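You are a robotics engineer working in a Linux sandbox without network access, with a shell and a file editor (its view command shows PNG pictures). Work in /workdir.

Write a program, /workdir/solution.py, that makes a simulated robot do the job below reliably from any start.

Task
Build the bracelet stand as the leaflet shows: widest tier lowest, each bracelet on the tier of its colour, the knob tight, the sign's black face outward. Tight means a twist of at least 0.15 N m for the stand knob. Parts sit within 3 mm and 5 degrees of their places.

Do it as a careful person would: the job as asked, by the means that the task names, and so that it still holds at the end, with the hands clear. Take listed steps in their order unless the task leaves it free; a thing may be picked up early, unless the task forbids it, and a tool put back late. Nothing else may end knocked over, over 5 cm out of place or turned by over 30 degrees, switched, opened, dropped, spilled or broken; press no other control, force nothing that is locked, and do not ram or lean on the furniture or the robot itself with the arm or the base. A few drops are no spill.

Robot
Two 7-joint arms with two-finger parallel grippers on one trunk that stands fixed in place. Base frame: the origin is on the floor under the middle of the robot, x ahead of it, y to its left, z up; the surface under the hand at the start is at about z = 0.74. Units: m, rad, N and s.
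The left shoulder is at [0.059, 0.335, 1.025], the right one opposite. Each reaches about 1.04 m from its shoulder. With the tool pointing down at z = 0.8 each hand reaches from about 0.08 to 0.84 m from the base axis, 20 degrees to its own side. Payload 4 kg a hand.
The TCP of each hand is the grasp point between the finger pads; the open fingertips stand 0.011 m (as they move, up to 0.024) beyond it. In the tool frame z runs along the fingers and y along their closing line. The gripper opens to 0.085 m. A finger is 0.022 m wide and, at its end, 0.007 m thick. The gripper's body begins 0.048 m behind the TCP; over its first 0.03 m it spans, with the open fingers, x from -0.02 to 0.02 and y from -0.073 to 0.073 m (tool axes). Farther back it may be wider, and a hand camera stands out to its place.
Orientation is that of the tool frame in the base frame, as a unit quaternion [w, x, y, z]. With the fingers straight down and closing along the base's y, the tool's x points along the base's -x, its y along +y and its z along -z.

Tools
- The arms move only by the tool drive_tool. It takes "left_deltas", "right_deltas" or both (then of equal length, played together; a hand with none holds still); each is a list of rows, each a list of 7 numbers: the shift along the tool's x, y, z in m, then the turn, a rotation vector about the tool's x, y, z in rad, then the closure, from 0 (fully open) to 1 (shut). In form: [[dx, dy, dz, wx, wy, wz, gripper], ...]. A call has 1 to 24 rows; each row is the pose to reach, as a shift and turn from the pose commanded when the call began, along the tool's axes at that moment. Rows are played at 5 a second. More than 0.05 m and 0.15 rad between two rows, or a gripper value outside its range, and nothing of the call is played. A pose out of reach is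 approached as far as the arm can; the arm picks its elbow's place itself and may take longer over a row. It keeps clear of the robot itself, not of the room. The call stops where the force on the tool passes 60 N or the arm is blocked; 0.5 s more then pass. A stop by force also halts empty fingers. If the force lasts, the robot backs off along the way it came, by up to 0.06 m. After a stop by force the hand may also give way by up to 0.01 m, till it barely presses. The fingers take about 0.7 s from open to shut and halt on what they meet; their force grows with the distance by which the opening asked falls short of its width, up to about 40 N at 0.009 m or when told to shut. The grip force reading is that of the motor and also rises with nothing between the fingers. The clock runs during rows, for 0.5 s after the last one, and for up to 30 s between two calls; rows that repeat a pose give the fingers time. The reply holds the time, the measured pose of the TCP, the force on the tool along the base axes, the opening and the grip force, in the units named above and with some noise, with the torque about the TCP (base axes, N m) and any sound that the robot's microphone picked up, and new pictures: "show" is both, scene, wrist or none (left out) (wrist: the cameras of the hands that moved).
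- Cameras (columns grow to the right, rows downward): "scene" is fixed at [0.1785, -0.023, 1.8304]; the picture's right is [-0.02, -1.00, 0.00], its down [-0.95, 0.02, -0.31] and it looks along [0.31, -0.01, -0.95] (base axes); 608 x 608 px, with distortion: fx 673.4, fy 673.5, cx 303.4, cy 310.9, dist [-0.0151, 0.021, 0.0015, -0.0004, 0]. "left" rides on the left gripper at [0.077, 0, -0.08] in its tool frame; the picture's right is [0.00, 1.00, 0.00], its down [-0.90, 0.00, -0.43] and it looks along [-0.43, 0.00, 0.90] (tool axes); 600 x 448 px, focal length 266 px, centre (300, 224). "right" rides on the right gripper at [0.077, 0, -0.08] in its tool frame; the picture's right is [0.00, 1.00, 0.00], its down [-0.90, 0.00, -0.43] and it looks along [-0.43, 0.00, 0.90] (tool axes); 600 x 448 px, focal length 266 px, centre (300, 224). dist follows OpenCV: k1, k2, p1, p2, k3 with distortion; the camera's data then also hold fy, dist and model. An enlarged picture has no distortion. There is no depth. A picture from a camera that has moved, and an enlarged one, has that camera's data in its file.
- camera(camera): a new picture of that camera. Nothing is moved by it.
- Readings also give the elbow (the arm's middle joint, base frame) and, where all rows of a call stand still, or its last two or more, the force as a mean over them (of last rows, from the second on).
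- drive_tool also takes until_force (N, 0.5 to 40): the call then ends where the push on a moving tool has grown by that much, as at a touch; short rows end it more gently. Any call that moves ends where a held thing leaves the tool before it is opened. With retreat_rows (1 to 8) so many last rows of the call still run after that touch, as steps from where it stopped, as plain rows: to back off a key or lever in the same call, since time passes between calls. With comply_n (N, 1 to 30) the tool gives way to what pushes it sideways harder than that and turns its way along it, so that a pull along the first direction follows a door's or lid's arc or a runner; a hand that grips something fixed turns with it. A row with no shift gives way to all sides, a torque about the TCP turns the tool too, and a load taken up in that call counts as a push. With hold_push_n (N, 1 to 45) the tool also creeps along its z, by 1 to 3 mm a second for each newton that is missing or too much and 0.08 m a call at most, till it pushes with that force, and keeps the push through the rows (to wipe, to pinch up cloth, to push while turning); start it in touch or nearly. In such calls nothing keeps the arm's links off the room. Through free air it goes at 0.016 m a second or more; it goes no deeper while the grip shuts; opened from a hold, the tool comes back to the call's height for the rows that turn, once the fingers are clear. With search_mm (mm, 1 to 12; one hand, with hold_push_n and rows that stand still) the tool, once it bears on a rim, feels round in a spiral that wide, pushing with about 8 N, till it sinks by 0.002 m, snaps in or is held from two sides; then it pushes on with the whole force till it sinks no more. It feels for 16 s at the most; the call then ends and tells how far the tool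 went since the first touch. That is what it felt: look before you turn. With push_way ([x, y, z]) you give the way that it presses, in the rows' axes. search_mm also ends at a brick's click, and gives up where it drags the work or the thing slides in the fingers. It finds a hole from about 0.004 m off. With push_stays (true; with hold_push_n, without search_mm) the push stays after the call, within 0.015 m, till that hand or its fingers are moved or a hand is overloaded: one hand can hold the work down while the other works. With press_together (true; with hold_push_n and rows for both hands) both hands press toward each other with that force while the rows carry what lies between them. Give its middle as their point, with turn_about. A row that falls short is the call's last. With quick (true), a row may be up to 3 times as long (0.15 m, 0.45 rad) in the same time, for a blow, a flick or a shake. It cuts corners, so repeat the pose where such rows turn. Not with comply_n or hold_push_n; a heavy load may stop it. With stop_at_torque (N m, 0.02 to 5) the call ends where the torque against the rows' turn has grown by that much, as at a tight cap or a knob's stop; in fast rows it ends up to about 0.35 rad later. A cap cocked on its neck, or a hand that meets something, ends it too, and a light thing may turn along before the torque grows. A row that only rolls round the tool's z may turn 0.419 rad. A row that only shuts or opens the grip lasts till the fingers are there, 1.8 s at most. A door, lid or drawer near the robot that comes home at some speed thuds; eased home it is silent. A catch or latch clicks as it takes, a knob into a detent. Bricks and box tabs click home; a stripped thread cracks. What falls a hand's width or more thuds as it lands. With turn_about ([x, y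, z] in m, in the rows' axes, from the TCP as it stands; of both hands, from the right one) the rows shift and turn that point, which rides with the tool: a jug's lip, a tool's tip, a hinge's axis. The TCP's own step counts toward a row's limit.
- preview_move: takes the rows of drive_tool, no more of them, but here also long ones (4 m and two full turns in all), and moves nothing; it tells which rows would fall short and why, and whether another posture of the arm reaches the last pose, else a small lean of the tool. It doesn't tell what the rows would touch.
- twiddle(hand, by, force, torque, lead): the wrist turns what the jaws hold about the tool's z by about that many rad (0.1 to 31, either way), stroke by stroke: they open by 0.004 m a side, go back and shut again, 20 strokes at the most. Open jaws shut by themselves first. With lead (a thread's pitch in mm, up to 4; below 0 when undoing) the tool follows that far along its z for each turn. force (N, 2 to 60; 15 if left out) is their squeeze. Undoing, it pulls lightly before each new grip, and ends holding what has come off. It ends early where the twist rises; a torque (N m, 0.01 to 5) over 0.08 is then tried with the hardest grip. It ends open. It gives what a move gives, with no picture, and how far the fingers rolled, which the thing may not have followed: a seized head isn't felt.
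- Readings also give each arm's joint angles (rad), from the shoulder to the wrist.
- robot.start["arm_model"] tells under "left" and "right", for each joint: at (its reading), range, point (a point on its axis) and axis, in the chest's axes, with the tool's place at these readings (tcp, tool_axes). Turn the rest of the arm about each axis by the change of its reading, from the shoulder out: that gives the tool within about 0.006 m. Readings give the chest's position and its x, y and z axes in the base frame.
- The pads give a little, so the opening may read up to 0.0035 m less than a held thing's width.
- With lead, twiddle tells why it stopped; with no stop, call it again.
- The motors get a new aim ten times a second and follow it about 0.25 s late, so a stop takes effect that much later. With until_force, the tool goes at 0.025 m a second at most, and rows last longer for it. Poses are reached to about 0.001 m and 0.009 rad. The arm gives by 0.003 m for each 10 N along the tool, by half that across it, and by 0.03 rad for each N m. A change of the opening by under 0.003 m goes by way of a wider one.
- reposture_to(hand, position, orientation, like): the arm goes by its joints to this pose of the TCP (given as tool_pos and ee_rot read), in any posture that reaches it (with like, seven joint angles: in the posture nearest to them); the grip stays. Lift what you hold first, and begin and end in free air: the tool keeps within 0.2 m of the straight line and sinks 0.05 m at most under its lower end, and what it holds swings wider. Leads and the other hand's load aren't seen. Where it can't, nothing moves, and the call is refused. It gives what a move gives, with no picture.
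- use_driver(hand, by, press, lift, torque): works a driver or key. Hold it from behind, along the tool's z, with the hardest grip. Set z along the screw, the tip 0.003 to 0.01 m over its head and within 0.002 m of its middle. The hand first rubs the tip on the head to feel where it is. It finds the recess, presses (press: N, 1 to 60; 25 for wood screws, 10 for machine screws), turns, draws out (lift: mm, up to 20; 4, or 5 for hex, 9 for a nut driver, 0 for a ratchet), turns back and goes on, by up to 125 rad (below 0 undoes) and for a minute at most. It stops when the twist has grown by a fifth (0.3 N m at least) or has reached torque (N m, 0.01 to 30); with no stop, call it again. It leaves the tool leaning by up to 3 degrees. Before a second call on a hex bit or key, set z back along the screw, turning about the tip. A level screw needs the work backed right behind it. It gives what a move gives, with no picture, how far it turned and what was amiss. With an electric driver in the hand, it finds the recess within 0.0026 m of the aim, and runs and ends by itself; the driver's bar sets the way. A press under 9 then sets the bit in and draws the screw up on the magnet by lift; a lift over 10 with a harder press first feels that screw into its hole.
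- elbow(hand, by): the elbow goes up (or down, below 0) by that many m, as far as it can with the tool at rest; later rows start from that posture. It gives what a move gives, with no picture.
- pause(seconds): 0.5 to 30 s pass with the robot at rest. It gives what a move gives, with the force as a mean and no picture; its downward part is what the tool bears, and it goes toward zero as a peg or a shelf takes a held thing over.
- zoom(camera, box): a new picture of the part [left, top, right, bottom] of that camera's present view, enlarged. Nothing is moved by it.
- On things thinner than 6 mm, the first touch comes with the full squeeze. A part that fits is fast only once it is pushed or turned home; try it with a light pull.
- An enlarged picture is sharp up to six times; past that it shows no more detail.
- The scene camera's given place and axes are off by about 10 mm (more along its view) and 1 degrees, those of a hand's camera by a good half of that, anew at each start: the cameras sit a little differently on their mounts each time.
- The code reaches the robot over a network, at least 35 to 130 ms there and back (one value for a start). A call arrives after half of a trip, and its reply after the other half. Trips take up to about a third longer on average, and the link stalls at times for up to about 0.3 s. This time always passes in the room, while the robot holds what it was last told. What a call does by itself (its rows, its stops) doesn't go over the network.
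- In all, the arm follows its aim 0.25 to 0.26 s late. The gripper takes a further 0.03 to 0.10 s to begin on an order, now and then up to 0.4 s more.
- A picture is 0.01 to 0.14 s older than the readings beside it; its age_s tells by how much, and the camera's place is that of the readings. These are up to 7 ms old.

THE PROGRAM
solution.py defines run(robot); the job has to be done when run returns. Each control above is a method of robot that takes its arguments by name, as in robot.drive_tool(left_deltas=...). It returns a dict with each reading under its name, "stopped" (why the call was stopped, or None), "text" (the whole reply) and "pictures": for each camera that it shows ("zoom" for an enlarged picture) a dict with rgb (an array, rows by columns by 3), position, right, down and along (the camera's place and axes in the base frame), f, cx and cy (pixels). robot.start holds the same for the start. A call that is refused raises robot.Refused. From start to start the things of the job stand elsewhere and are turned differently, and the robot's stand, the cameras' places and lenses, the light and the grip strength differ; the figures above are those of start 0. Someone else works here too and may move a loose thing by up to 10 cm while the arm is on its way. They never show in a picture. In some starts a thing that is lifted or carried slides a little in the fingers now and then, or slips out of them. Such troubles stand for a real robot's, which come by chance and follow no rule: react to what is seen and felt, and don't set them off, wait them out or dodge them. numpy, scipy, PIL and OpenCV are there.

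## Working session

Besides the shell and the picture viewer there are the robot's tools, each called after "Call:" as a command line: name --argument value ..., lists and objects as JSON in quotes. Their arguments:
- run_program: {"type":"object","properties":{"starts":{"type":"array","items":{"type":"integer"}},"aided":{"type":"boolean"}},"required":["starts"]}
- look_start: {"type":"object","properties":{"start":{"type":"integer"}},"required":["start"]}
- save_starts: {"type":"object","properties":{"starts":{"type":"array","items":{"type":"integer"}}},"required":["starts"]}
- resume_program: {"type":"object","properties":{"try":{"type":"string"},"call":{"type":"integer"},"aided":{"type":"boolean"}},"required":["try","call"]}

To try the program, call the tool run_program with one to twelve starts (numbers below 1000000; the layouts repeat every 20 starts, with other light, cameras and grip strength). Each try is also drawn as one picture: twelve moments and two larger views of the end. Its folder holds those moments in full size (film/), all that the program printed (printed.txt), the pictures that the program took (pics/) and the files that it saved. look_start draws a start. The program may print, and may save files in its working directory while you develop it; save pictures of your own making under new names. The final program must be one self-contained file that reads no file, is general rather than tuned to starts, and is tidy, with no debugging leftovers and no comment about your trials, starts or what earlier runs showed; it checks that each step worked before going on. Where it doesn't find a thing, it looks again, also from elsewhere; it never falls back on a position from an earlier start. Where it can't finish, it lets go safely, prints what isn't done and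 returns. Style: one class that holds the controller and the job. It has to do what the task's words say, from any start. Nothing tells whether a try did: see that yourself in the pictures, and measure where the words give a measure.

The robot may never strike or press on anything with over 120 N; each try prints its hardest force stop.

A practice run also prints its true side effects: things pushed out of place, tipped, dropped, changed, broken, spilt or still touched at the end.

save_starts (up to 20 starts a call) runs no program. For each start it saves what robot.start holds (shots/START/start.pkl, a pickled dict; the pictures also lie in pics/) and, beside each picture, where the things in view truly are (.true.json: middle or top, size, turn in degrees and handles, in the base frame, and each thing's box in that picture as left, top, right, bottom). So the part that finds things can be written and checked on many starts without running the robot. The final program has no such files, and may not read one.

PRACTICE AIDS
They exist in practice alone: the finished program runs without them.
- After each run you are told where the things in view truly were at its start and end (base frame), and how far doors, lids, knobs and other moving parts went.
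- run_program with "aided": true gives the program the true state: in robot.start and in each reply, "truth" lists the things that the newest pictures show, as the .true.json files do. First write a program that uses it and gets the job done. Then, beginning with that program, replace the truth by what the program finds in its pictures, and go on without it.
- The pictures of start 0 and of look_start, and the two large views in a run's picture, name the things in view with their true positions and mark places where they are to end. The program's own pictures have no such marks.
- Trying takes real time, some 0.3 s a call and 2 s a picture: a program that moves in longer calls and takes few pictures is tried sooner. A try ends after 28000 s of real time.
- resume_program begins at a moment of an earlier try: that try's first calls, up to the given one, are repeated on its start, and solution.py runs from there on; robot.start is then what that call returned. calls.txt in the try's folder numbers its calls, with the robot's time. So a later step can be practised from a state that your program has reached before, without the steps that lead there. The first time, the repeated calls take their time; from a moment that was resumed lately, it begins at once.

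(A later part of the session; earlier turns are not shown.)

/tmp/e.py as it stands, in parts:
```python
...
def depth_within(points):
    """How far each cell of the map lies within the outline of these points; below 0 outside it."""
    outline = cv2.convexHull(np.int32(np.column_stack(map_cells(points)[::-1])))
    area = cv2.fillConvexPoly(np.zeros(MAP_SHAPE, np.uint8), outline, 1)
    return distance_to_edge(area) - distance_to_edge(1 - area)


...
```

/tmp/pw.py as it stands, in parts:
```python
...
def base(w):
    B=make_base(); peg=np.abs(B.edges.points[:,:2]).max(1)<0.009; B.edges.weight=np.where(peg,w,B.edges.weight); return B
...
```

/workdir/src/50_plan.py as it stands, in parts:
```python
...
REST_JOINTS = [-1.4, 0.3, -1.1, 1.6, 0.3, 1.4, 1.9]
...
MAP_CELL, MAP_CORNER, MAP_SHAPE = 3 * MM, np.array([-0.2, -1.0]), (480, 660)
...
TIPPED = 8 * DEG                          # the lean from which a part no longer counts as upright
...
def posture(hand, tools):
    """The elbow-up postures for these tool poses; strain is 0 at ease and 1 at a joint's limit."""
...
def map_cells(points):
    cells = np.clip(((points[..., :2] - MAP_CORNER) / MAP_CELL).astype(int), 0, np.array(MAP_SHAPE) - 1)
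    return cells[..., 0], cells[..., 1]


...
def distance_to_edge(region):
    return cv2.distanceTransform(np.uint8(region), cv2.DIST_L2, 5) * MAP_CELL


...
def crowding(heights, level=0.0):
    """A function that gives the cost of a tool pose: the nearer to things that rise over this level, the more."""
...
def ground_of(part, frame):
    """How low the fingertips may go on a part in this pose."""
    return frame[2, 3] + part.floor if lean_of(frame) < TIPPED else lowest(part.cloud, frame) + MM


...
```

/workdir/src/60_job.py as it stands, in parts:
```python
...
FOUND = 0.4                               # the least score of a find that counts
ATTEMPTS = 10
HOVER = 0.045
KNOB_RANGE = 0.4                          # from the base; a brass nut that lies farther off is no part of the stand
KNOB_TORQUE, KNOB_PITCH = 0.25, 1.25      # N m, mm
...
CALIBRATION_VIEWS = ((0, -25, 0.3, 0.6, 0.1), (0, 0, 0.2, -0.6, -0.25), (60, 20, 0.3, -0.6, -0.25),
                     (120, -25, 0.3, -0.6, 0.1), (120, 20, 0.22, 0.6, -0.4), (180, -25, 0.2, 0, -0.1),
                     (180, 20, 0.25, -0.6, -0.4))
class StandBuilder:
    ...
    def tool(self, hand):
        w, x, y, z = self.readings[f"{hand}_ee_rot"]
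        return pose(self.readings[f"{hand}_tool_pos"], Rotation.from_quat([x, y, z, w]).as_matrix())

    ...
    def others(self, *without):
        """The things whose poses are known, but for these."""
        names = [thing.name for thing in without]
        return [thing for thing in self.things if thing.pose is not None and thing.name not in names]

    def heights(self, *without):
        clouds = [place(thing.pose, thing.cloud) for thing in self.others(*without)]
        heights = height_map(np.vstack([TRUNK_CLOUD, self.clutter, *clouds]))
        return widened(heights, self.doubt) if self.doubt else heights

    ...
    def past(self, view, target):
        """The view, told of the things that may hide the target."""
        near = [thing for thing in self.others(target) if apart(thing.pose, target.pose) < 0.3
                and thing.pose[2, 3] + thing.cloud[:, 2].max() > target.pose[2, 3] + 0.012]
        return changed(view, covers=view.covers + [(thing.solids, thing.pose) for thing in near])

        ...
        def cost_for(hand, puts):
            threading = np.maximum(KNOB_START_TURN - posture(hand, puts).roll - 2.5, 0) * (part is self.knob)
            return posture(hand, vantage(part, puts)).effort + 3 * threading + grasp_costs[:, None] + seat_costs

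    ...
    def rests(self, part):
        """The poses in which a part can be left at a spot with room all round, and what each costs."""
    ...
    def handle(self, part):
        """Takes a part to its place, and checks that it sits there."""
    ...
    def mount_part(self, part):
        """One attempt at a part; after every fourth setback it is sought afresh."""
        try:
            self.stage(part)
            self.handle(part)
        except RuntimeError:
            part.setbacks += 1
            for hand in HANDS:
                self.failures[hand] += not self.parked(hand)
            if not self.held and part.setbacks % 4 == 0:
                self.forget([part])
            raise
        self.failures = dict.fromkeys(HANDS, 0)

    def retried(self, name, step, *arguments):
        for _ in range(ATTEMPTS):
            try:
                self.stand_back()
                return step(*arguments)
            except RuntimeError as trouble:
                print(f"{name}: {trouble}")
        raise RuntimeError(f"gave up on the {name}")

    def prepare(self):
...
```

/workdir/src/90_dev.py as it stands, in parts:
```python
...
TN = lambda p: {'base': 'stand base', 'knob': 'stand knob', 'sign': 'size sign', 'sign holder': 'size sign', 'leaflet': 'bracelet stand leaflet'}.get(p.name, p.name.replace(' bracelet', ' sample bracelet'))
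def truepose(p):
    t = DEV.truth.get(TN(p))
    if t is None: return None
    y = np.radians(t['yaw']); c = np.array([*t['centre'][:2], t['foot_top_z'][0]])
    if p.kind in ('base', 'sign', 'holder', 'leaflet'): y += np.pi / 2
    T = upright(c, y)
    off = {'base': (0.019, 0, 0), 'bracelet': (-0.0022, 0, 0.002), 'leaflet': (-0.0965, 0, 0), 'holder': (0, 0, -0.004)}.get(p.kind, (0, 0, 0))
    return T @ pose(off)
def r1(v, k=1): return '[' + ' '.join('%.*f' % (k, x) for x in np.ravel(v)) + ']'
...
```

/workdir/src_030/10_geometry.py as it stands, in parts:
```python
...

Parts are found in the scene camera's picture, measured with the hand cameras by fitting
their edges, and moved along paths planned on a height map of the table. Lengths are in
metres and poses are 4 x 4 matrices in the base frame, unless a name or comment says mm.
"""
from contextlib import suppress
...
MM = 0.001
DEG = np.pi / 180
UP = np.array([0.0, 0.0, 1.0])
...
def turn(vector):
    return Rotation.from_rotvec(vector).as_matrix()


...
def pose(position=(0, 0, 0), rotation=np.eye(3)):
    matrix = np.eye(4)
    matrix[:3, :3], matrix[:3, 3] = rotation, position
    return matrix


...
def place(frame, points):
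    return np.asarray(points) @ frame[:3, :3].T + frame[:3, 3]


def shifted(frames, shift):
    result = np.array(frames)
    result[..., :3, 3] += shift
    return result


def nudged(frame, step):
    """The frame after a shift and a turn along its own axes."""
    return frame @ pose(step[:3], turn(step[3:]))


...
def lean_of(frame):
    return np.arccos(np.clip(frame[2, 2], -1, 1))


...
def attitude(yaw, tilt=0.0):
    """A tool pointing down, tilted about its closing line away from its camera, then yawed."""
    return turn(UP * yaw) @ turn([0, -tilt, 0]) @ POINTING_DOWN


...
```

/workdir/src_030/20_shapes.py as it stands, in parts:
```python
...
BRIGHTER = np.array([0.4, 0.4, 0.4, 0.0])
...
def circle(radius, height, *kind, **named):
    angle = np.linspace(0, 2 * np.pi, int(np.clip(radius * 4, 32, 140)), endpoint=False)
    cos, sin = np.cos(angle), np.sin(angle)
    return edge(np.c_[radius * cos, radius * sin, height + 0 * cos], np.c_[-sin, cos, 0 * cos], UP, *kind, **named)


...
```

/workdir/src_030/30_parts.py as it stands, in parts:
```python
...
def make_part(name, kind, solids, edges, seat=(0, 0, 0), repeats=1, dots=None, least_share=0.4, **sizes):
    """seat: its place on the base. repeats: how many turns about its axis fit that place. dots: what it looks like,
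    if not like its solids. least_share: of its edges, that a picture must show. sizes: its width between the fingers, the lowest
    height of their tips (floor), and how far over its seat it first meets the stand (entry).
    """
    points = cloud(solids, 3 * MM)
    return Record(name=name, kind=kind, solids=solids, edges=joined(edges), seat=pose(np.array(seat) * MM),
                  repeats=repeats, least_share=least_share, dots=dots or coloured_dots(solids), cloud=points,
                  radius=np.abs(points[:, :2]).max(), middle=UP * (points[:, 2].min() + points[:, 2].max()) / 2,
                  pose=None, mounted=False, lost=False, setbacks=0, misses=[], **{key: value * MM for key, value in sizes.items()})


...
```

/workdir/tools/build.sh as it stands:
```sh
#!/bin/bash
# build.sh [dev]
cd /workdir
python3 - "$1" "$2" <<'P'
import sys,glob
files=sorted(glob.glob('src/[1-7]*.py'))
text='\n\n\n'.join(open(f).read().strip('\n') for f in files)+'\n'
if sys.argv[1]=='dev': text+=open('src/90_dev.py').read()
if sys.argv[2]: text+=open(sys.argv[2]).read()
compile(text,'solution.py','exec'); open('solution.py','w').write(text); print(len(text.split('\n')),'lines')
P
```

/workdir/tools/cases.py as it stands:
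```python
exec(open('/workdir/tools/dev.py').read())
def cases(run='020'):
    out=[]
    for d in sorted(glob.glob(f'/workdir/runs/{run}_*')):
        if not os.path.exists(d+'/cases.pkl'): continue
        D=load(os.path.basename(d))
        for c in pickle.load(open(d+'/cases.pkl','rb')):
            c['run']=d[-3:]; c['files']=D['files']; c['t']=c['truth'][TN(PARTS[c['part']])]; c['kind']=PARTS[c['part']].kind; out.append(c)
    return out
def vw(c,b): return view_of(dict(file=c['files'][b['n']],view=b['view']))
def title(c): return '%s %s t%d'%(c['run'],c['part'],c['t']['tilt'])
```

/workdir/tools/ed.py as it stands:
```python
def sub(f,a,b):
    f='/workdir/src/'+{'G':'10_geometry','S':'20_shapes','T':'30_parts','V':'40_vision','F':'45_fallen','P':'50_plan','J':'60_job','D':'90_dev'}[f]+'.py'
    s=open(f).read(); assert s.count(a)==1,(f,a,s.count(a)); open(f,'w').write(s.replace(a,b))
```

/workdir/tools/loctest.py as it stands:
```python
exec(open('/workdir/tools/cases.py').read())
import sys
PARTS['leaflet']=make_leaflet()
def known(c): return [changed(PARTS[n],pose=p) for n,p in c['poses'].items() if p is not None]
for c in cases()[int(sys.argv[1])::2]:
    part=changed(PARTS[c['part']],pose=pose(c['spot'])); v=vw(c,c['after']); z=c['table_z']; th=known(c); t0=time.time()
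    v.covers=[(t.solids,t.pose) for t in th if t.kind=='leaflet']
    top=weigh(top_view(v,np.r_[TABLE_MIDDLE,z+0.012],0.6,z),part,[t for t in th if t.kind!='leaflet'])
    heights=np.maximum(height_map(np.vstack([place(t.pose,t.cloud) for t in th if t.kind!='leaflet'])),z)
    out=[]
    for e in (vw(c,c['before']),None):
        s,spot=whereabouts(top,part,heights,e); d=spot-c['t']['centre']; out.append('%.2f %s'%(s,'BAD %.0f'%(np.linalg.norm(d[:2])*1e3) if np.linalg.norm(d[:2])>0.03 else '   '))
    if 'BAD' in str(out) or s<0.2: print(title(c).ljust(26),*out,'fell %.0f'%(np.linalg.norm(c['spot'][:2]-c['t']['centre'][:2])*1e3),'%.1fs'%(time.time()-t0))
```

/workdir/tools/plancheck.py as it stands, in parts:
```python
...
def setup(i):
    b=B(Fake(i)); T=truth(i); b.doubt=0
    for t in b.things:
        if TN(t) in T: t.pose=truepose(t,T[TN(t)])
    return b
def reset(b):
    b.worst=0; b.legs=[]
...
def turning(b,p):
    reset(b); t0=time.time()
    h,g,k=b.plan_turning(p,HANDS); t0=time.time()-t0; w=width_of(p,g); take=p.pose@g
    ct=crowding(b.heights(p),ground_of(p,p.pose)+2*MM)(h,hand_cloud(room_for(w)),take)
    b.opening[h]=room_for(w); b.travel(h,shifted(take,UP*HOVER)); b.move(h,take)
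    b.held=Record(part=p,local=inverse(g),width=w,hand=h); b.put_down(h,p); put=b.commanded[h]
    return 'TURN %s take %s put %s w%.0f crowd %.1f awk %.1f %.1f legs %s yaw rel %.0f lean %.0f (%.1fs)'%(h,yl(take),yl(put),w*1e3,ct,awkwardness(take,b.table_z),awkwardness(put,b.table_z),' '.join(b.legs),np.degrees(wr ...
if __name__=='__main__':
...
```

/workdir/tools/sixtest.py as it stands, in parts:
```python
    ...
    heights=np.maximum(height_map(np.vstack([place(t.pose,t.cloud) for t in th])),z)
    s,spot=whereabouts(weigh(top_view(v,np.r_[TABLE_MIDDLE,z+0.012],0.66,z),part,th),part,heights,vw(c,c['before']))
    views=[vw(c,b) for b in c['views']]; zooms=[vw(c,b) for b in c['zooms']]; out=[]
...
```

```bash
cd /workdir && python3 - <<'E'
s=open('tools/plancheck.py').read()
s=s.replace("""        if TN(t) in T: t.pose=truepose(t,T[TN(t)])
    return b""","""        if TN(t) in T: t.pose=truepose(t,T[TN(t)])
    pts=np.vstack([place(t.pose,t.cloud) for t in b.others()]); b.inland=depth_within(pts[pts[:,2]<0.76])
    return b""")
s=s.replace("return 'TURN %s take","return 'TURN at %s '%r1(p.pose[:2,3]-b.holder.pose[:2,3],2)+'%s take")
open('tools/plancheck.py','w').write(s)
s=open('tools/loctest.py').read()
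s=s.replace("    out=[]\n","    out=[]; pts=np.vstack([place(t.pose,t.cloud) for t in th]); inland=depth_within(pts[pts[:,2]<z+0.02])\n").replace("part,heights,e)","part,heights,inland,e)")
open('tools/loctest.py','w').write(s)
s=open('tools/sixtest.py').read()
s=s.replace("part,heights,vw(","part,heights,np.zeros(MAP_SHAPE),vw(")
open('tools/sixtest.py','w').write(s)
E
cat > tools/restcheck.py <<'E'
exec(open('/workdir/tools/plancheck.py').read().split("if __name__")[0])
for i in range(20):
    b=setup(i); out=[]
    if b.base.pose is None or b.holder.pose is None: print(i,'none'); continue
    H=b.holder.pose[:2,3]
    for p in b.steps:
        if p.pose is not None:
            r,c=b.rests(p); s=r[0][:3,3]
            room=distance_to_edge(b.heights(p)==0)[map_cells(s)]
            out.append('%s %.0f/%.0f'%(p.name[0]+p.kind[0],min(s[0]-H[0]+0.355,H[1]+0.33-s[1])*100,(room-p.radius)*100))
        p.pose=b.base.pose@p.seat; p.mounted=True
    print(i,' '.join(out))
E
(python3 tools/restcheck.py > /tmp/rest.txt 2>&1 &) ; python3 tools/plancheck.py "4,6" sign; sleep 20; cat /tmp/rest.txt
```

```text
4 TURN at [-0.14 0.13] left take y0 l5v put y180 l5v w70 crowd 0.0 awk 0.0 0.0 legs 0.0 0.0 0.0 0.0 0.0 yaw rel 0 lean 0 (1.6s)
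   sign left y90 l55 seat 0 legs 0.0 0.0 0.0 0.0 0.0 0.0 crowd v0 t0 p2 view y120 l20v 0.2s
6 TURN at [-0.14 0.14] left take y90 l5v put y-86 l5v w5 crowd 0.0 awk 0.0 0.0 legs 0.0 0.0 0.0 0.0 0.0 yaw rel 0 lean 0 (1.7s)
   sign right y-86 l60 seat 0 legs 0.8 0.8 0.0 0.0 0.0 0.0 crowd v0 t0.5 p2 view y135 l20v 0.4s
```

```bash
cd /workdir && sleep 45; cat /tmp/rest.txt; (python3 tools/loctest.py 0 > /tmp/l0.txt 2>&1 &); python3 tools/loctest.py 1; sleep 5; cat /tmp/l0.txt
```

```text
0 pt 14/4 pb 27/3 tt 22/5 tb 14/5 yt 20/9 yb 20/7 pt 18/9 pb 20/10 wt 18/10 wb 19/9 td 31/10 kk 31/13 ss 20/11
1 pt 10/4 pb 26/2 tt 22/7 tb 10/4 yt 15/8 yb 15/8 pt 16/9 pb 18/11 wt 18/11 wb 24/9 td 31/9 kk 19/13 ss 19/12
2 pt 11/3 pb 16/4 tt 19/8 tb 11/4 yt 15/8 yb 19/8 pt 12/9 pb 17/10 wt 20/10 wb 22/9 td 29/10 kk 17/13 ss 20/11
3 pt 13/2 pb 30/5 tt 24/7 tb 8/3 yt 20/8 yb 18/10 pt 18/12 pb 20/9 wt 20/9 wb 19/11 td 31/11 kk 17/14 ss 20/10
4 pt 11/2 pb 19/1 tt 23/6 tb 23/6 yt 15/6 yb 17/8 pt 18/10 pb 20/10 wt 20/10 wb 19/11 td 22/11 kk 26/14 ss 20/11
5 pt 13/3 pb 19/2 tt 22/6 tb 13/5 yt 25/4 yb 21/7 pt 15/8 pb 20/9 wt 20/10 wb 21/9 td 31/8 kk 20/12 ss 20/10
6 pt 13/3 pb 17/6 tt 24/7 tb 11/4 yt 23/7 yb 18/11 pt 16/13 pb 18/11 wt 18/11 wb 20/11 td 21/11 kk 35/15 ss 20/12
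7 pt 15/3 pb 20/4 tt 25/7 tb 25/7 yt 23/6 yb 22/10 pt 17/11 pb 20/9 wt 20/10 wb 21/11 td 30/10 kk 22/14 ss 20/11
8 pt 21/5 pb 24/2 tt 24/8 tb 24/8 yt 22/5 yb 23/9 pt 18/11 pb 21/11 wt 15/10 wb 24/11 td 24/11 kk 24/14 ss 15/10
9 pt 8/4 pb 31/2 tt 22/6 tb 13/5 yt 15/7 yb 20/7 pt 20/10 pb 17/11 wt 17/11 wb 21/10 td 29/11 kk 29/14 ss 18/12
10 pt 12/2 pb 20/5 tt 22/9 tb 12/4 yt 16/7 yb 16/10 pt 17/14 pb 20/10 wt 20/10 wb 23/11 td 31/11 kk 17/14 ss 20/11
11 pt 11/4 pb 22/4 tt 24/5 tb 11/5 yt 22/7 yb 20/10 pt 18/11 pb 18/9 wt 15/9 wb 20/11 td 28/10 kk 26/13 ss 22/10
12 pt 11/4 pb 22/4 tt 23/7 tb 12/5 yt 17/9 yb 21/10 pt 18/11 pb 18/11 wt 18/11 wb 20/11 td 28/11 kk 27/14 ss 20/12
13 pt 15/4 pb 19/1 tt 22/6 tb 11/4 yt 22/7 yb 21/6 pt 15/8 pb 19/10 wt 20/11 wb 20/8 td 36/9 kk 20/13 ss 20/11
14 pt 9/3 pb 22/4 tt 26/7 tb 13/6 yt 20/7 yb 23/9 pt 20/10 pb 18/12 wt 18/12 wb 27/11 td 25/11 kk 18/14 ss 18/12
15 pt 14/3 pb 23/5 tt 24/8 tb 12/3 yt 16/7 yb 22/9 pt 18/12 pb 20/9 wt 20/10 wb 22/11 td 29/11 kk 18/14 ss 20/10
16 pt 14/4 pb 25/4 tt 23/5 tb 13/5 yt 17/9 yb 17/9 pt 22/6 pb 20/11 wt 20/11 wb 22/6 td 32/11 kk 19/12 ss 20/12
17 pt 9/4 pb 24/3 tt 21/8 tb 9/4 yt 16/8 yb 18/10 pt 18/12 pb 20/9 wt 20/9 wb 19/11 td 19/11 kk 28/16 ss 20/10
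18 pt 13/5 pb 24/5 tt 26/8 tb 26/8 yt 21/7 yb 23/9 pt 19/13 pb 18/11 wt 18/11 wb 22/12 td 30/11 kk 20/14 ss 20/12
19 pt 12/3 pb 24/5 tt 23/7 tb 23/7 yt 15/9 yb 20/8 pt 19/12 pb 18/11 wt 18/11 wb 20/11 td 26/12 kk 26/14 ss 18/12
202 top disc t10           0.30 BAD 37 0.31 BAD 37 fell 13 1.3s
207 white tier t92         0.36     0.58 BAD 215 fell 76 1.2s
211 white tier t48         0.25     0.50 BAD 377 fell 52 1.1s
203 top disc t0            0.07 BAD 35 0.16 BAD 238 fell 3 1.4s
```

```bash
cd /workdir && tools/build.sh && awk 'length>120{print FILENAME": "FNR": "length": "$0}' src/[1-7]*.py; python3 -m pyflakes solution.py 2>&1 | head; python3 - <<'E'
import ast,re
src=open('/workdir/solution.py').read(); tree=ast.parse(src)
names=[n.name for n in ast.walk(tree) if isinstance(n,ast.FunctionDef)]+[t.id for n in tree.body if isinstance(n,ast.Assign) for tt in n.targets for t in ast.walk(tt) if isinstance(t,ast.Name)]
for n in names:
    if len(re.findall(r'\b'+n+r'\b',src))<2: print('unused',n)
E
```

```text
1893 lines
src/30_parts.py: 18: 129:     if not like its solids. least_share: of its edges, that a picture must show. sizes: its width between the fingers, the lowest
src/30_parts.py: 25: 131:                   pose=None, mounted=False, lost=False, setbacks=0, misses=[], **{key: value * MM for key, value in sizes.items()})
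src/30_parts.py: 74: 127:     edges = [circle(radius, height, to_table, outline=True) for radius, height in ((9, 0), (13.75, 6), (13.75, 17.8), (9, 21))]
src/40_vision.py: 73: 121:     """Fine contrast in the direction that has least, so that lone edges don't count; scale is in pixels a millimetre."""
src/45_fallen.py: 60: 122:     """For each rotation, where within reach of centre a part best explains these top views: (score, pose), best first."""
src/50_plan.py: 145: 122:             cost = posture(hand, path).effort.max() + 0.02 * len(path) + 3 * (path[:, 2, 3].max() - 1) + 0.1 * (ease != 1)
src/50_plan.py: 229: 130:     rests = [pose(spot, turn(UP * yaw) @ turn((0, lean * DEG, 0)) @ turn(UP * spin * DEG)) for lean, spin in ways for yaw in yaws]
src/50_plan.py: 239: 125:     tools = [pose(rest[:3, 3] + UP * 0.02, attitude(bearing + yaw * DEG, tilt * DEG)) for yaw, tilt in ((0, -50), (180, 40))]
src/60_job.py: 43: 123:         self.things = [self.leaflet, self.base, *self.tiers, self.holder, self.sign, self.disc, *self.bracelets, self.knob]
src/60_job.py: 116: 121:         """Takes out what the arm's friction leaves between the tool and its goal, as it shows at a point of the tool."""
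src/60_job.py: 164: 123:                 self.call("reposture_to", hand=hand, position=goal[:3, 3].tolist(), orientation=rotation, like=REST_JOINTS)
src/60_job.py: 255: 121:         """Finds a thing by its colours, and the base, whose gloss may wash them out, by its edges too: (score, pose)."""
src/60_job.py: 281: 128:                           for yaw, tilt, *aim in CALIBRATION_VIEWS] for tier in tiers for first in np.arange(0, 360, 20) * DEG])
src/60_job.py: 355: 122:         guide = [self.base, *(other for other in (*self.tiers, self.disc) if other.mounted and part is not self.sign)][-1]
src/60_job.py: 357: 128:         starts = [nudged(self.base.pose, np.r_[x, y, 0, 0, 0, 0] * MM) for x, y in ((0, 0), (8, 8), (8, -8), (-8, 8), (-8, -8))]
src/60_job.py: 369: 130:         """Takes the pose of the held part in the hand from the picture; of the knob it shows too little for more than a check."""
src/60_job.py: 396: 125:         """The spot on which a lost part most likely lies, by the views from above or else by a look round its last place."""
src/60_job.py: 451: 130:         at_take, at_put = (crowding(self.heights(part), ground_of(part, frame) + (2 * MM if lean_of(frame) > TIPPED else -2 * MM))
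src/60_job.py: 454: 123:             take, lift, put = (posture(hand, tools) for tools in (takes[:, None], shifted(takes[:, None], UP * 0.1), puts))
src/60_job.py: 458: 122:             costs.append(np.maximum(take.effort, lift.effort) + put.effort + 0.1 * rolls + crowded + cost_for(hand, puts))
src/60_job.py: 643: 121:         """Screws the knob down and takes out the twist that this leaves between the tiers; tells whether it is tight."""
src/60_job.py: 680: 121:         return max(np.hypot(*off[:2]) / aside, abs(off[2]) / (3.5 * MM), 0 if angle is None else abs(off[5]) / (5 * DEG))
python3.13: No module named pyflakes
unused run
unused __init__
```

```bash
cd /workdir && cat > /tmp/e.py <<'E'
exec(open('/workdir/tools/ed.py').read())
sub('G','''Parts are found in the scene camera's picture, measured with the hand cameras by fitting
their edges, and moved along paths planned on a height map of the table. Lengths are in
metres and poses are 4 x 4 matrices in the base frame, unless a name or comment says mm.
''','''Parts are found by their colours in views from above, measured with the hand cameras by fitting
their edges, and moved along paths planned on a height map of the table. Each is checked in its
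place; one that has slipped or been moved is sought again and, if need be, set upright first.
Poses are 4 x 4 matrices in the base frame, and lengths are in metres unless a comment says mm.
''')
sub('T','''    """seat: its place on the base. repeats: how many turns about its axis fit that place. dots: what it looks like,
    if not like its solids. least_share: of its edges, that a picture must show. sizes: its width between the fingers, the lowest
    height of their tips (floor), and how far over its seat it first meets the stand (entry).
    """''','''    """The model of a part, and what is known of it as the job goes on.

    seat: its place on the base, in mm. repeats: how many turns about its axis fit that place.
    dots: what it looks like, if not like its solids. least_share: of its edges, that a picture must show.
    sizes, in mm: its width between the fingers, the lowest height of their tips (floor), the height at
    which it is gripped when it lies (waist), and how far over its seat it first meets the stand (entry).
    """''')
sub('T','''setbacks=0, misses=[], **{key: value * MM for key, value in sizes.items()})''','''setbacks=0, misses=[],
                  **{key: value * MM for key, value in sizes.items()})''')
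sub('T','''    edges = [circle(radius, height, to_table, outline=True) for radius, height in ((9, 0), (13.75, 6), (13.75, 17.8), (9, 21))]
    edges.append(circle(4.4, 0, BRIGHTER, weight=2))
''','''    rims = ((9, 0), (13.75, 6), (13.75, 17.8), (9, 21))
    edges = [circle(*rim, to_table, outline=True) for rim in rims] + [circle(4.4, 0, BRIGHTER, weight=2)]
''')
sub('V','''so that lone edges don't count; scale is in pixels a millimetre."""''','''so that lone edges don't count; scale: pixels a mm."""''')
sub('F','''    """For each rotation, where within reach of centre a part best explains these top views: (score, pose), best first."""''','''    """For each rotation, where near centre a part best explains these top views: (score, pose), best first."""''')
sub('P','''            cost = posture(hand, path).effort.max() + 0.02 * len(path) + 3 * (path[:, 2, 3].max() - 1) + 0.1 * (ease != 1)
            options.append((cost, list(path)))
            if posture(hand, path).effort.max() < 1:
''','''            effort = posture(hand, path).effort.max()
            options.append((effort + 0.02 * len(path) + 3 * path[:, 2, 3].max() + 0.1 * (ease != 1), list(path)))
            if effort < 1:
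''')
sub('P','''turn(UP * spin * DEG)) for lean, spin in ways for yaw in yaws]''','''turn(UP * spin * DEG))
             for lean, spin in ways for yaw in yaws]''')
sub('P','''attitude(bearing + yaw * DEG, tilt * DEG)) for yaw, tilt in ((0, -50), (180, 40))]''','''attitude(bearing + yaw * DEG, tilt * DEG))
             for yaw, tilt in ((0, -50), (180, 40))]''')
sub('J','''self.holder, self.sign, self.disc, *self.bracelets, self.knob]''','''self.holder, self.sign, self.disc,
                       *self.bracelets, self.knob]''')
sub('J','''Takes out what the arm's friction leaves between the tool and its goal, as it shows at a point of the tool.''','''Takes out what the arm's friction leaves between the tool and its goal, as seen at a point of the tool.''')
sub('J','''position=goal[:3, 3].tolist(), orientation=rotation, like=REST_JOINTS)''','''position=goal[:3, 3].tolist(), orientation=rotation,
                          like=REST_JOINTS)''')
sub('J','''Finds a thing by its colours, and the base, whose gloss may wash them out, by its edges too: (score, pose).''','''Finds a thing by its colours, and the glossy base by its edges too: (score, pose).''')
sub('J','''                          for yaw, tilt, *aim in CALIBRATION_VIEWS] for tier in tiers for first in np.arange(0, 360, 20) * DEG])''','''                          for yaw, tilt, *aim in CALIBRATION_VIEWS]
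                         for tier in tiers for first in np.arange(0, 360, 20) * DEG])''')
sub('J','''        guide = [self.base, *(other for other in (*self.tiers, self.disc) if other.mounted and part is not self.sign)][-1]
        base_view = self.past(view, self.base)
        starts = [nudged(self.base.pose, np.r_[x, y, 0, 0, 0, 0] * MM) for x, y in ((0, 0), (8, 8), (8, -8), (-8, 8), (-8, -8))]
''','''        stack = [other for other in (*self.tiers, self.disc) if other.mounted and part is not self.sign]
        guide, base_view = [self.base, *stack][-1], self.past(view, self.base)
        starts = [self.base.pose @ pose((x * MM, y * MM, 0)) for x, y in ((0, 0), (8, 8), (8, -8), (-8, 8), (-8, -8))]
''')
sub('J','''Takes the pose of the held part in the hand from the picture; of the knob it shows too little for more than a check.''','''Takes the held part's pose from the picture; of the knob it shows too little for more than a check.''')
sub('J','''The spot on which a lost part most likely lies, by the views from above or else by a look round its last place.''','''The spot on which a lost part most likely lies, by the views from above or a look round its last place.''')
sub('J','''        at_take, at_put = (crowding(self.heights(part), ground_of(part, frame) + (2 * MM if lean_of(frame) > TIPPED else -2 * MM))
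                           for frame in (part.pose, places[0]))
        for hand in hands:
            take, lift, put = (posture(hand, tools) for tools in (takes[:, None], shifted(takes[:, None], UP * 0.1), puts))
''','''        levels = [ground_of(part, frame) + np.sign(lean_of(frame) - TIPPED) * 2 * MM for frame in (part.pose, places[0])]
        at_take, at_put = (crowding(self.heights(part), level) for level in levels)
        for hand in hands:
            take, lift = (posture(hand, shifted(takes[:, None], UP * height)) for height in (0, 0.1))
            put = posture(hand, puts)
''')
sub('J','''            costs.append(np.maximum(take.effort, lift.effort) + put.effort + 0.1 * rolls + crowded + cost_for(hand, puts))''','''            effort = np.maximum(take.effort, lift.effort) + put.effort
            costs.append(effort + 0.1 * rolls + crowded + cost_for(hand, puts))''')
sub('J','''Screws the knob down and takes out the twist that this leaves between the tiers; tells whether it is tight.''','''Screws the knob down and takes out the twist that this leaves in the tiers; tells whether it is tight.''')
sub('J','''        return max(np.hypot(*off[:2]) / aside, abs(off[2]) / (3.5 * MM), 0 if angle is None else abs(off[5]) / (5 * DEG))''','''        twist = 0 if angle is None else abs(off[5])
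        return max(np.hypot(*off[:2]) / aside, abs(off[2]) / (3.5 * MM), twist / (5 * DEG))''')
sub('J','''        levels = [ground_of(part, frame) + np.sign(lean_of(frame) - TIPPED) * 2 * MM for frame in (part.pose, places[0])]
''','''        levels = [ground_of(part, frame) + (2 if lean_of(frame) > TIPPED else -2) * MM
                  for frame in (part.pose, places[0])]
''')
sub('J','''ATTEMPTS = 10
''','''ATTEMPTS = 10
TROUBLES = (RuntimeError, ValueError)     # a step that went amiss, or a picture that gave nothing to compute with
''')
sub('J','''            self.handle(part)
        except RuntimeError:
''','''            self.handle(part)
        except TROUBLES:
''')
sub('J','''            except RuntimeError as trouble:
                print(f"{name}: {trouble}")''','''            except TROUBLES as trouble:
                print(f"{name}: {trouble}")''')
sub('J','''        except RuntimeError as trouble:
            print(f"Stopped: {trouble}. Not done:", ", ".join(part.name for part in self.steps if not part.mounted))
        with suppress(RuntimeError):
''','''        except TROUBLES as trouble:
            print(f"Stopped: {trouble}. Not done:", ", ".join(part.name for part in self.steps if not part.mounted))
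        with suppress(*TROUBLES):
''')
E
python3 /tmp/e.py; tools/build.sh; awk 'length>120{print FILENAME": "FNR": "length": "$0}' src/[1-7]*.py; python3 tools/plancheck.py "0,4" | cut -c1-200
```

```text
1908 lines
0 sign right y-90 l65 seat 0 legs 0.0 0.8 0.0 0.0 0.0 0.0 crowd v0 t0 p2 view y-30 l20v 0.2s
4 TURN at [-0.14 0.13] left take y0 l5v put y180 l5v w70 crowd 0.0 awk 0.0 0.0 legs 0.0 0.0 0.0 0.0 0.0 yaw rel 0 lean 0 (1.1s)
   sign left y90 l55 seat 0 legs 0.0 0.0 0.0 0.0 0.0 0.0 crowd v0 t0 p2 view y120 l20v 0.1s
```

```bash
cd /workdir && cp -r src src_031 && cp solution.py src_031/solution_final.txt; grep -c DEV solution.py
```

```text
0
```

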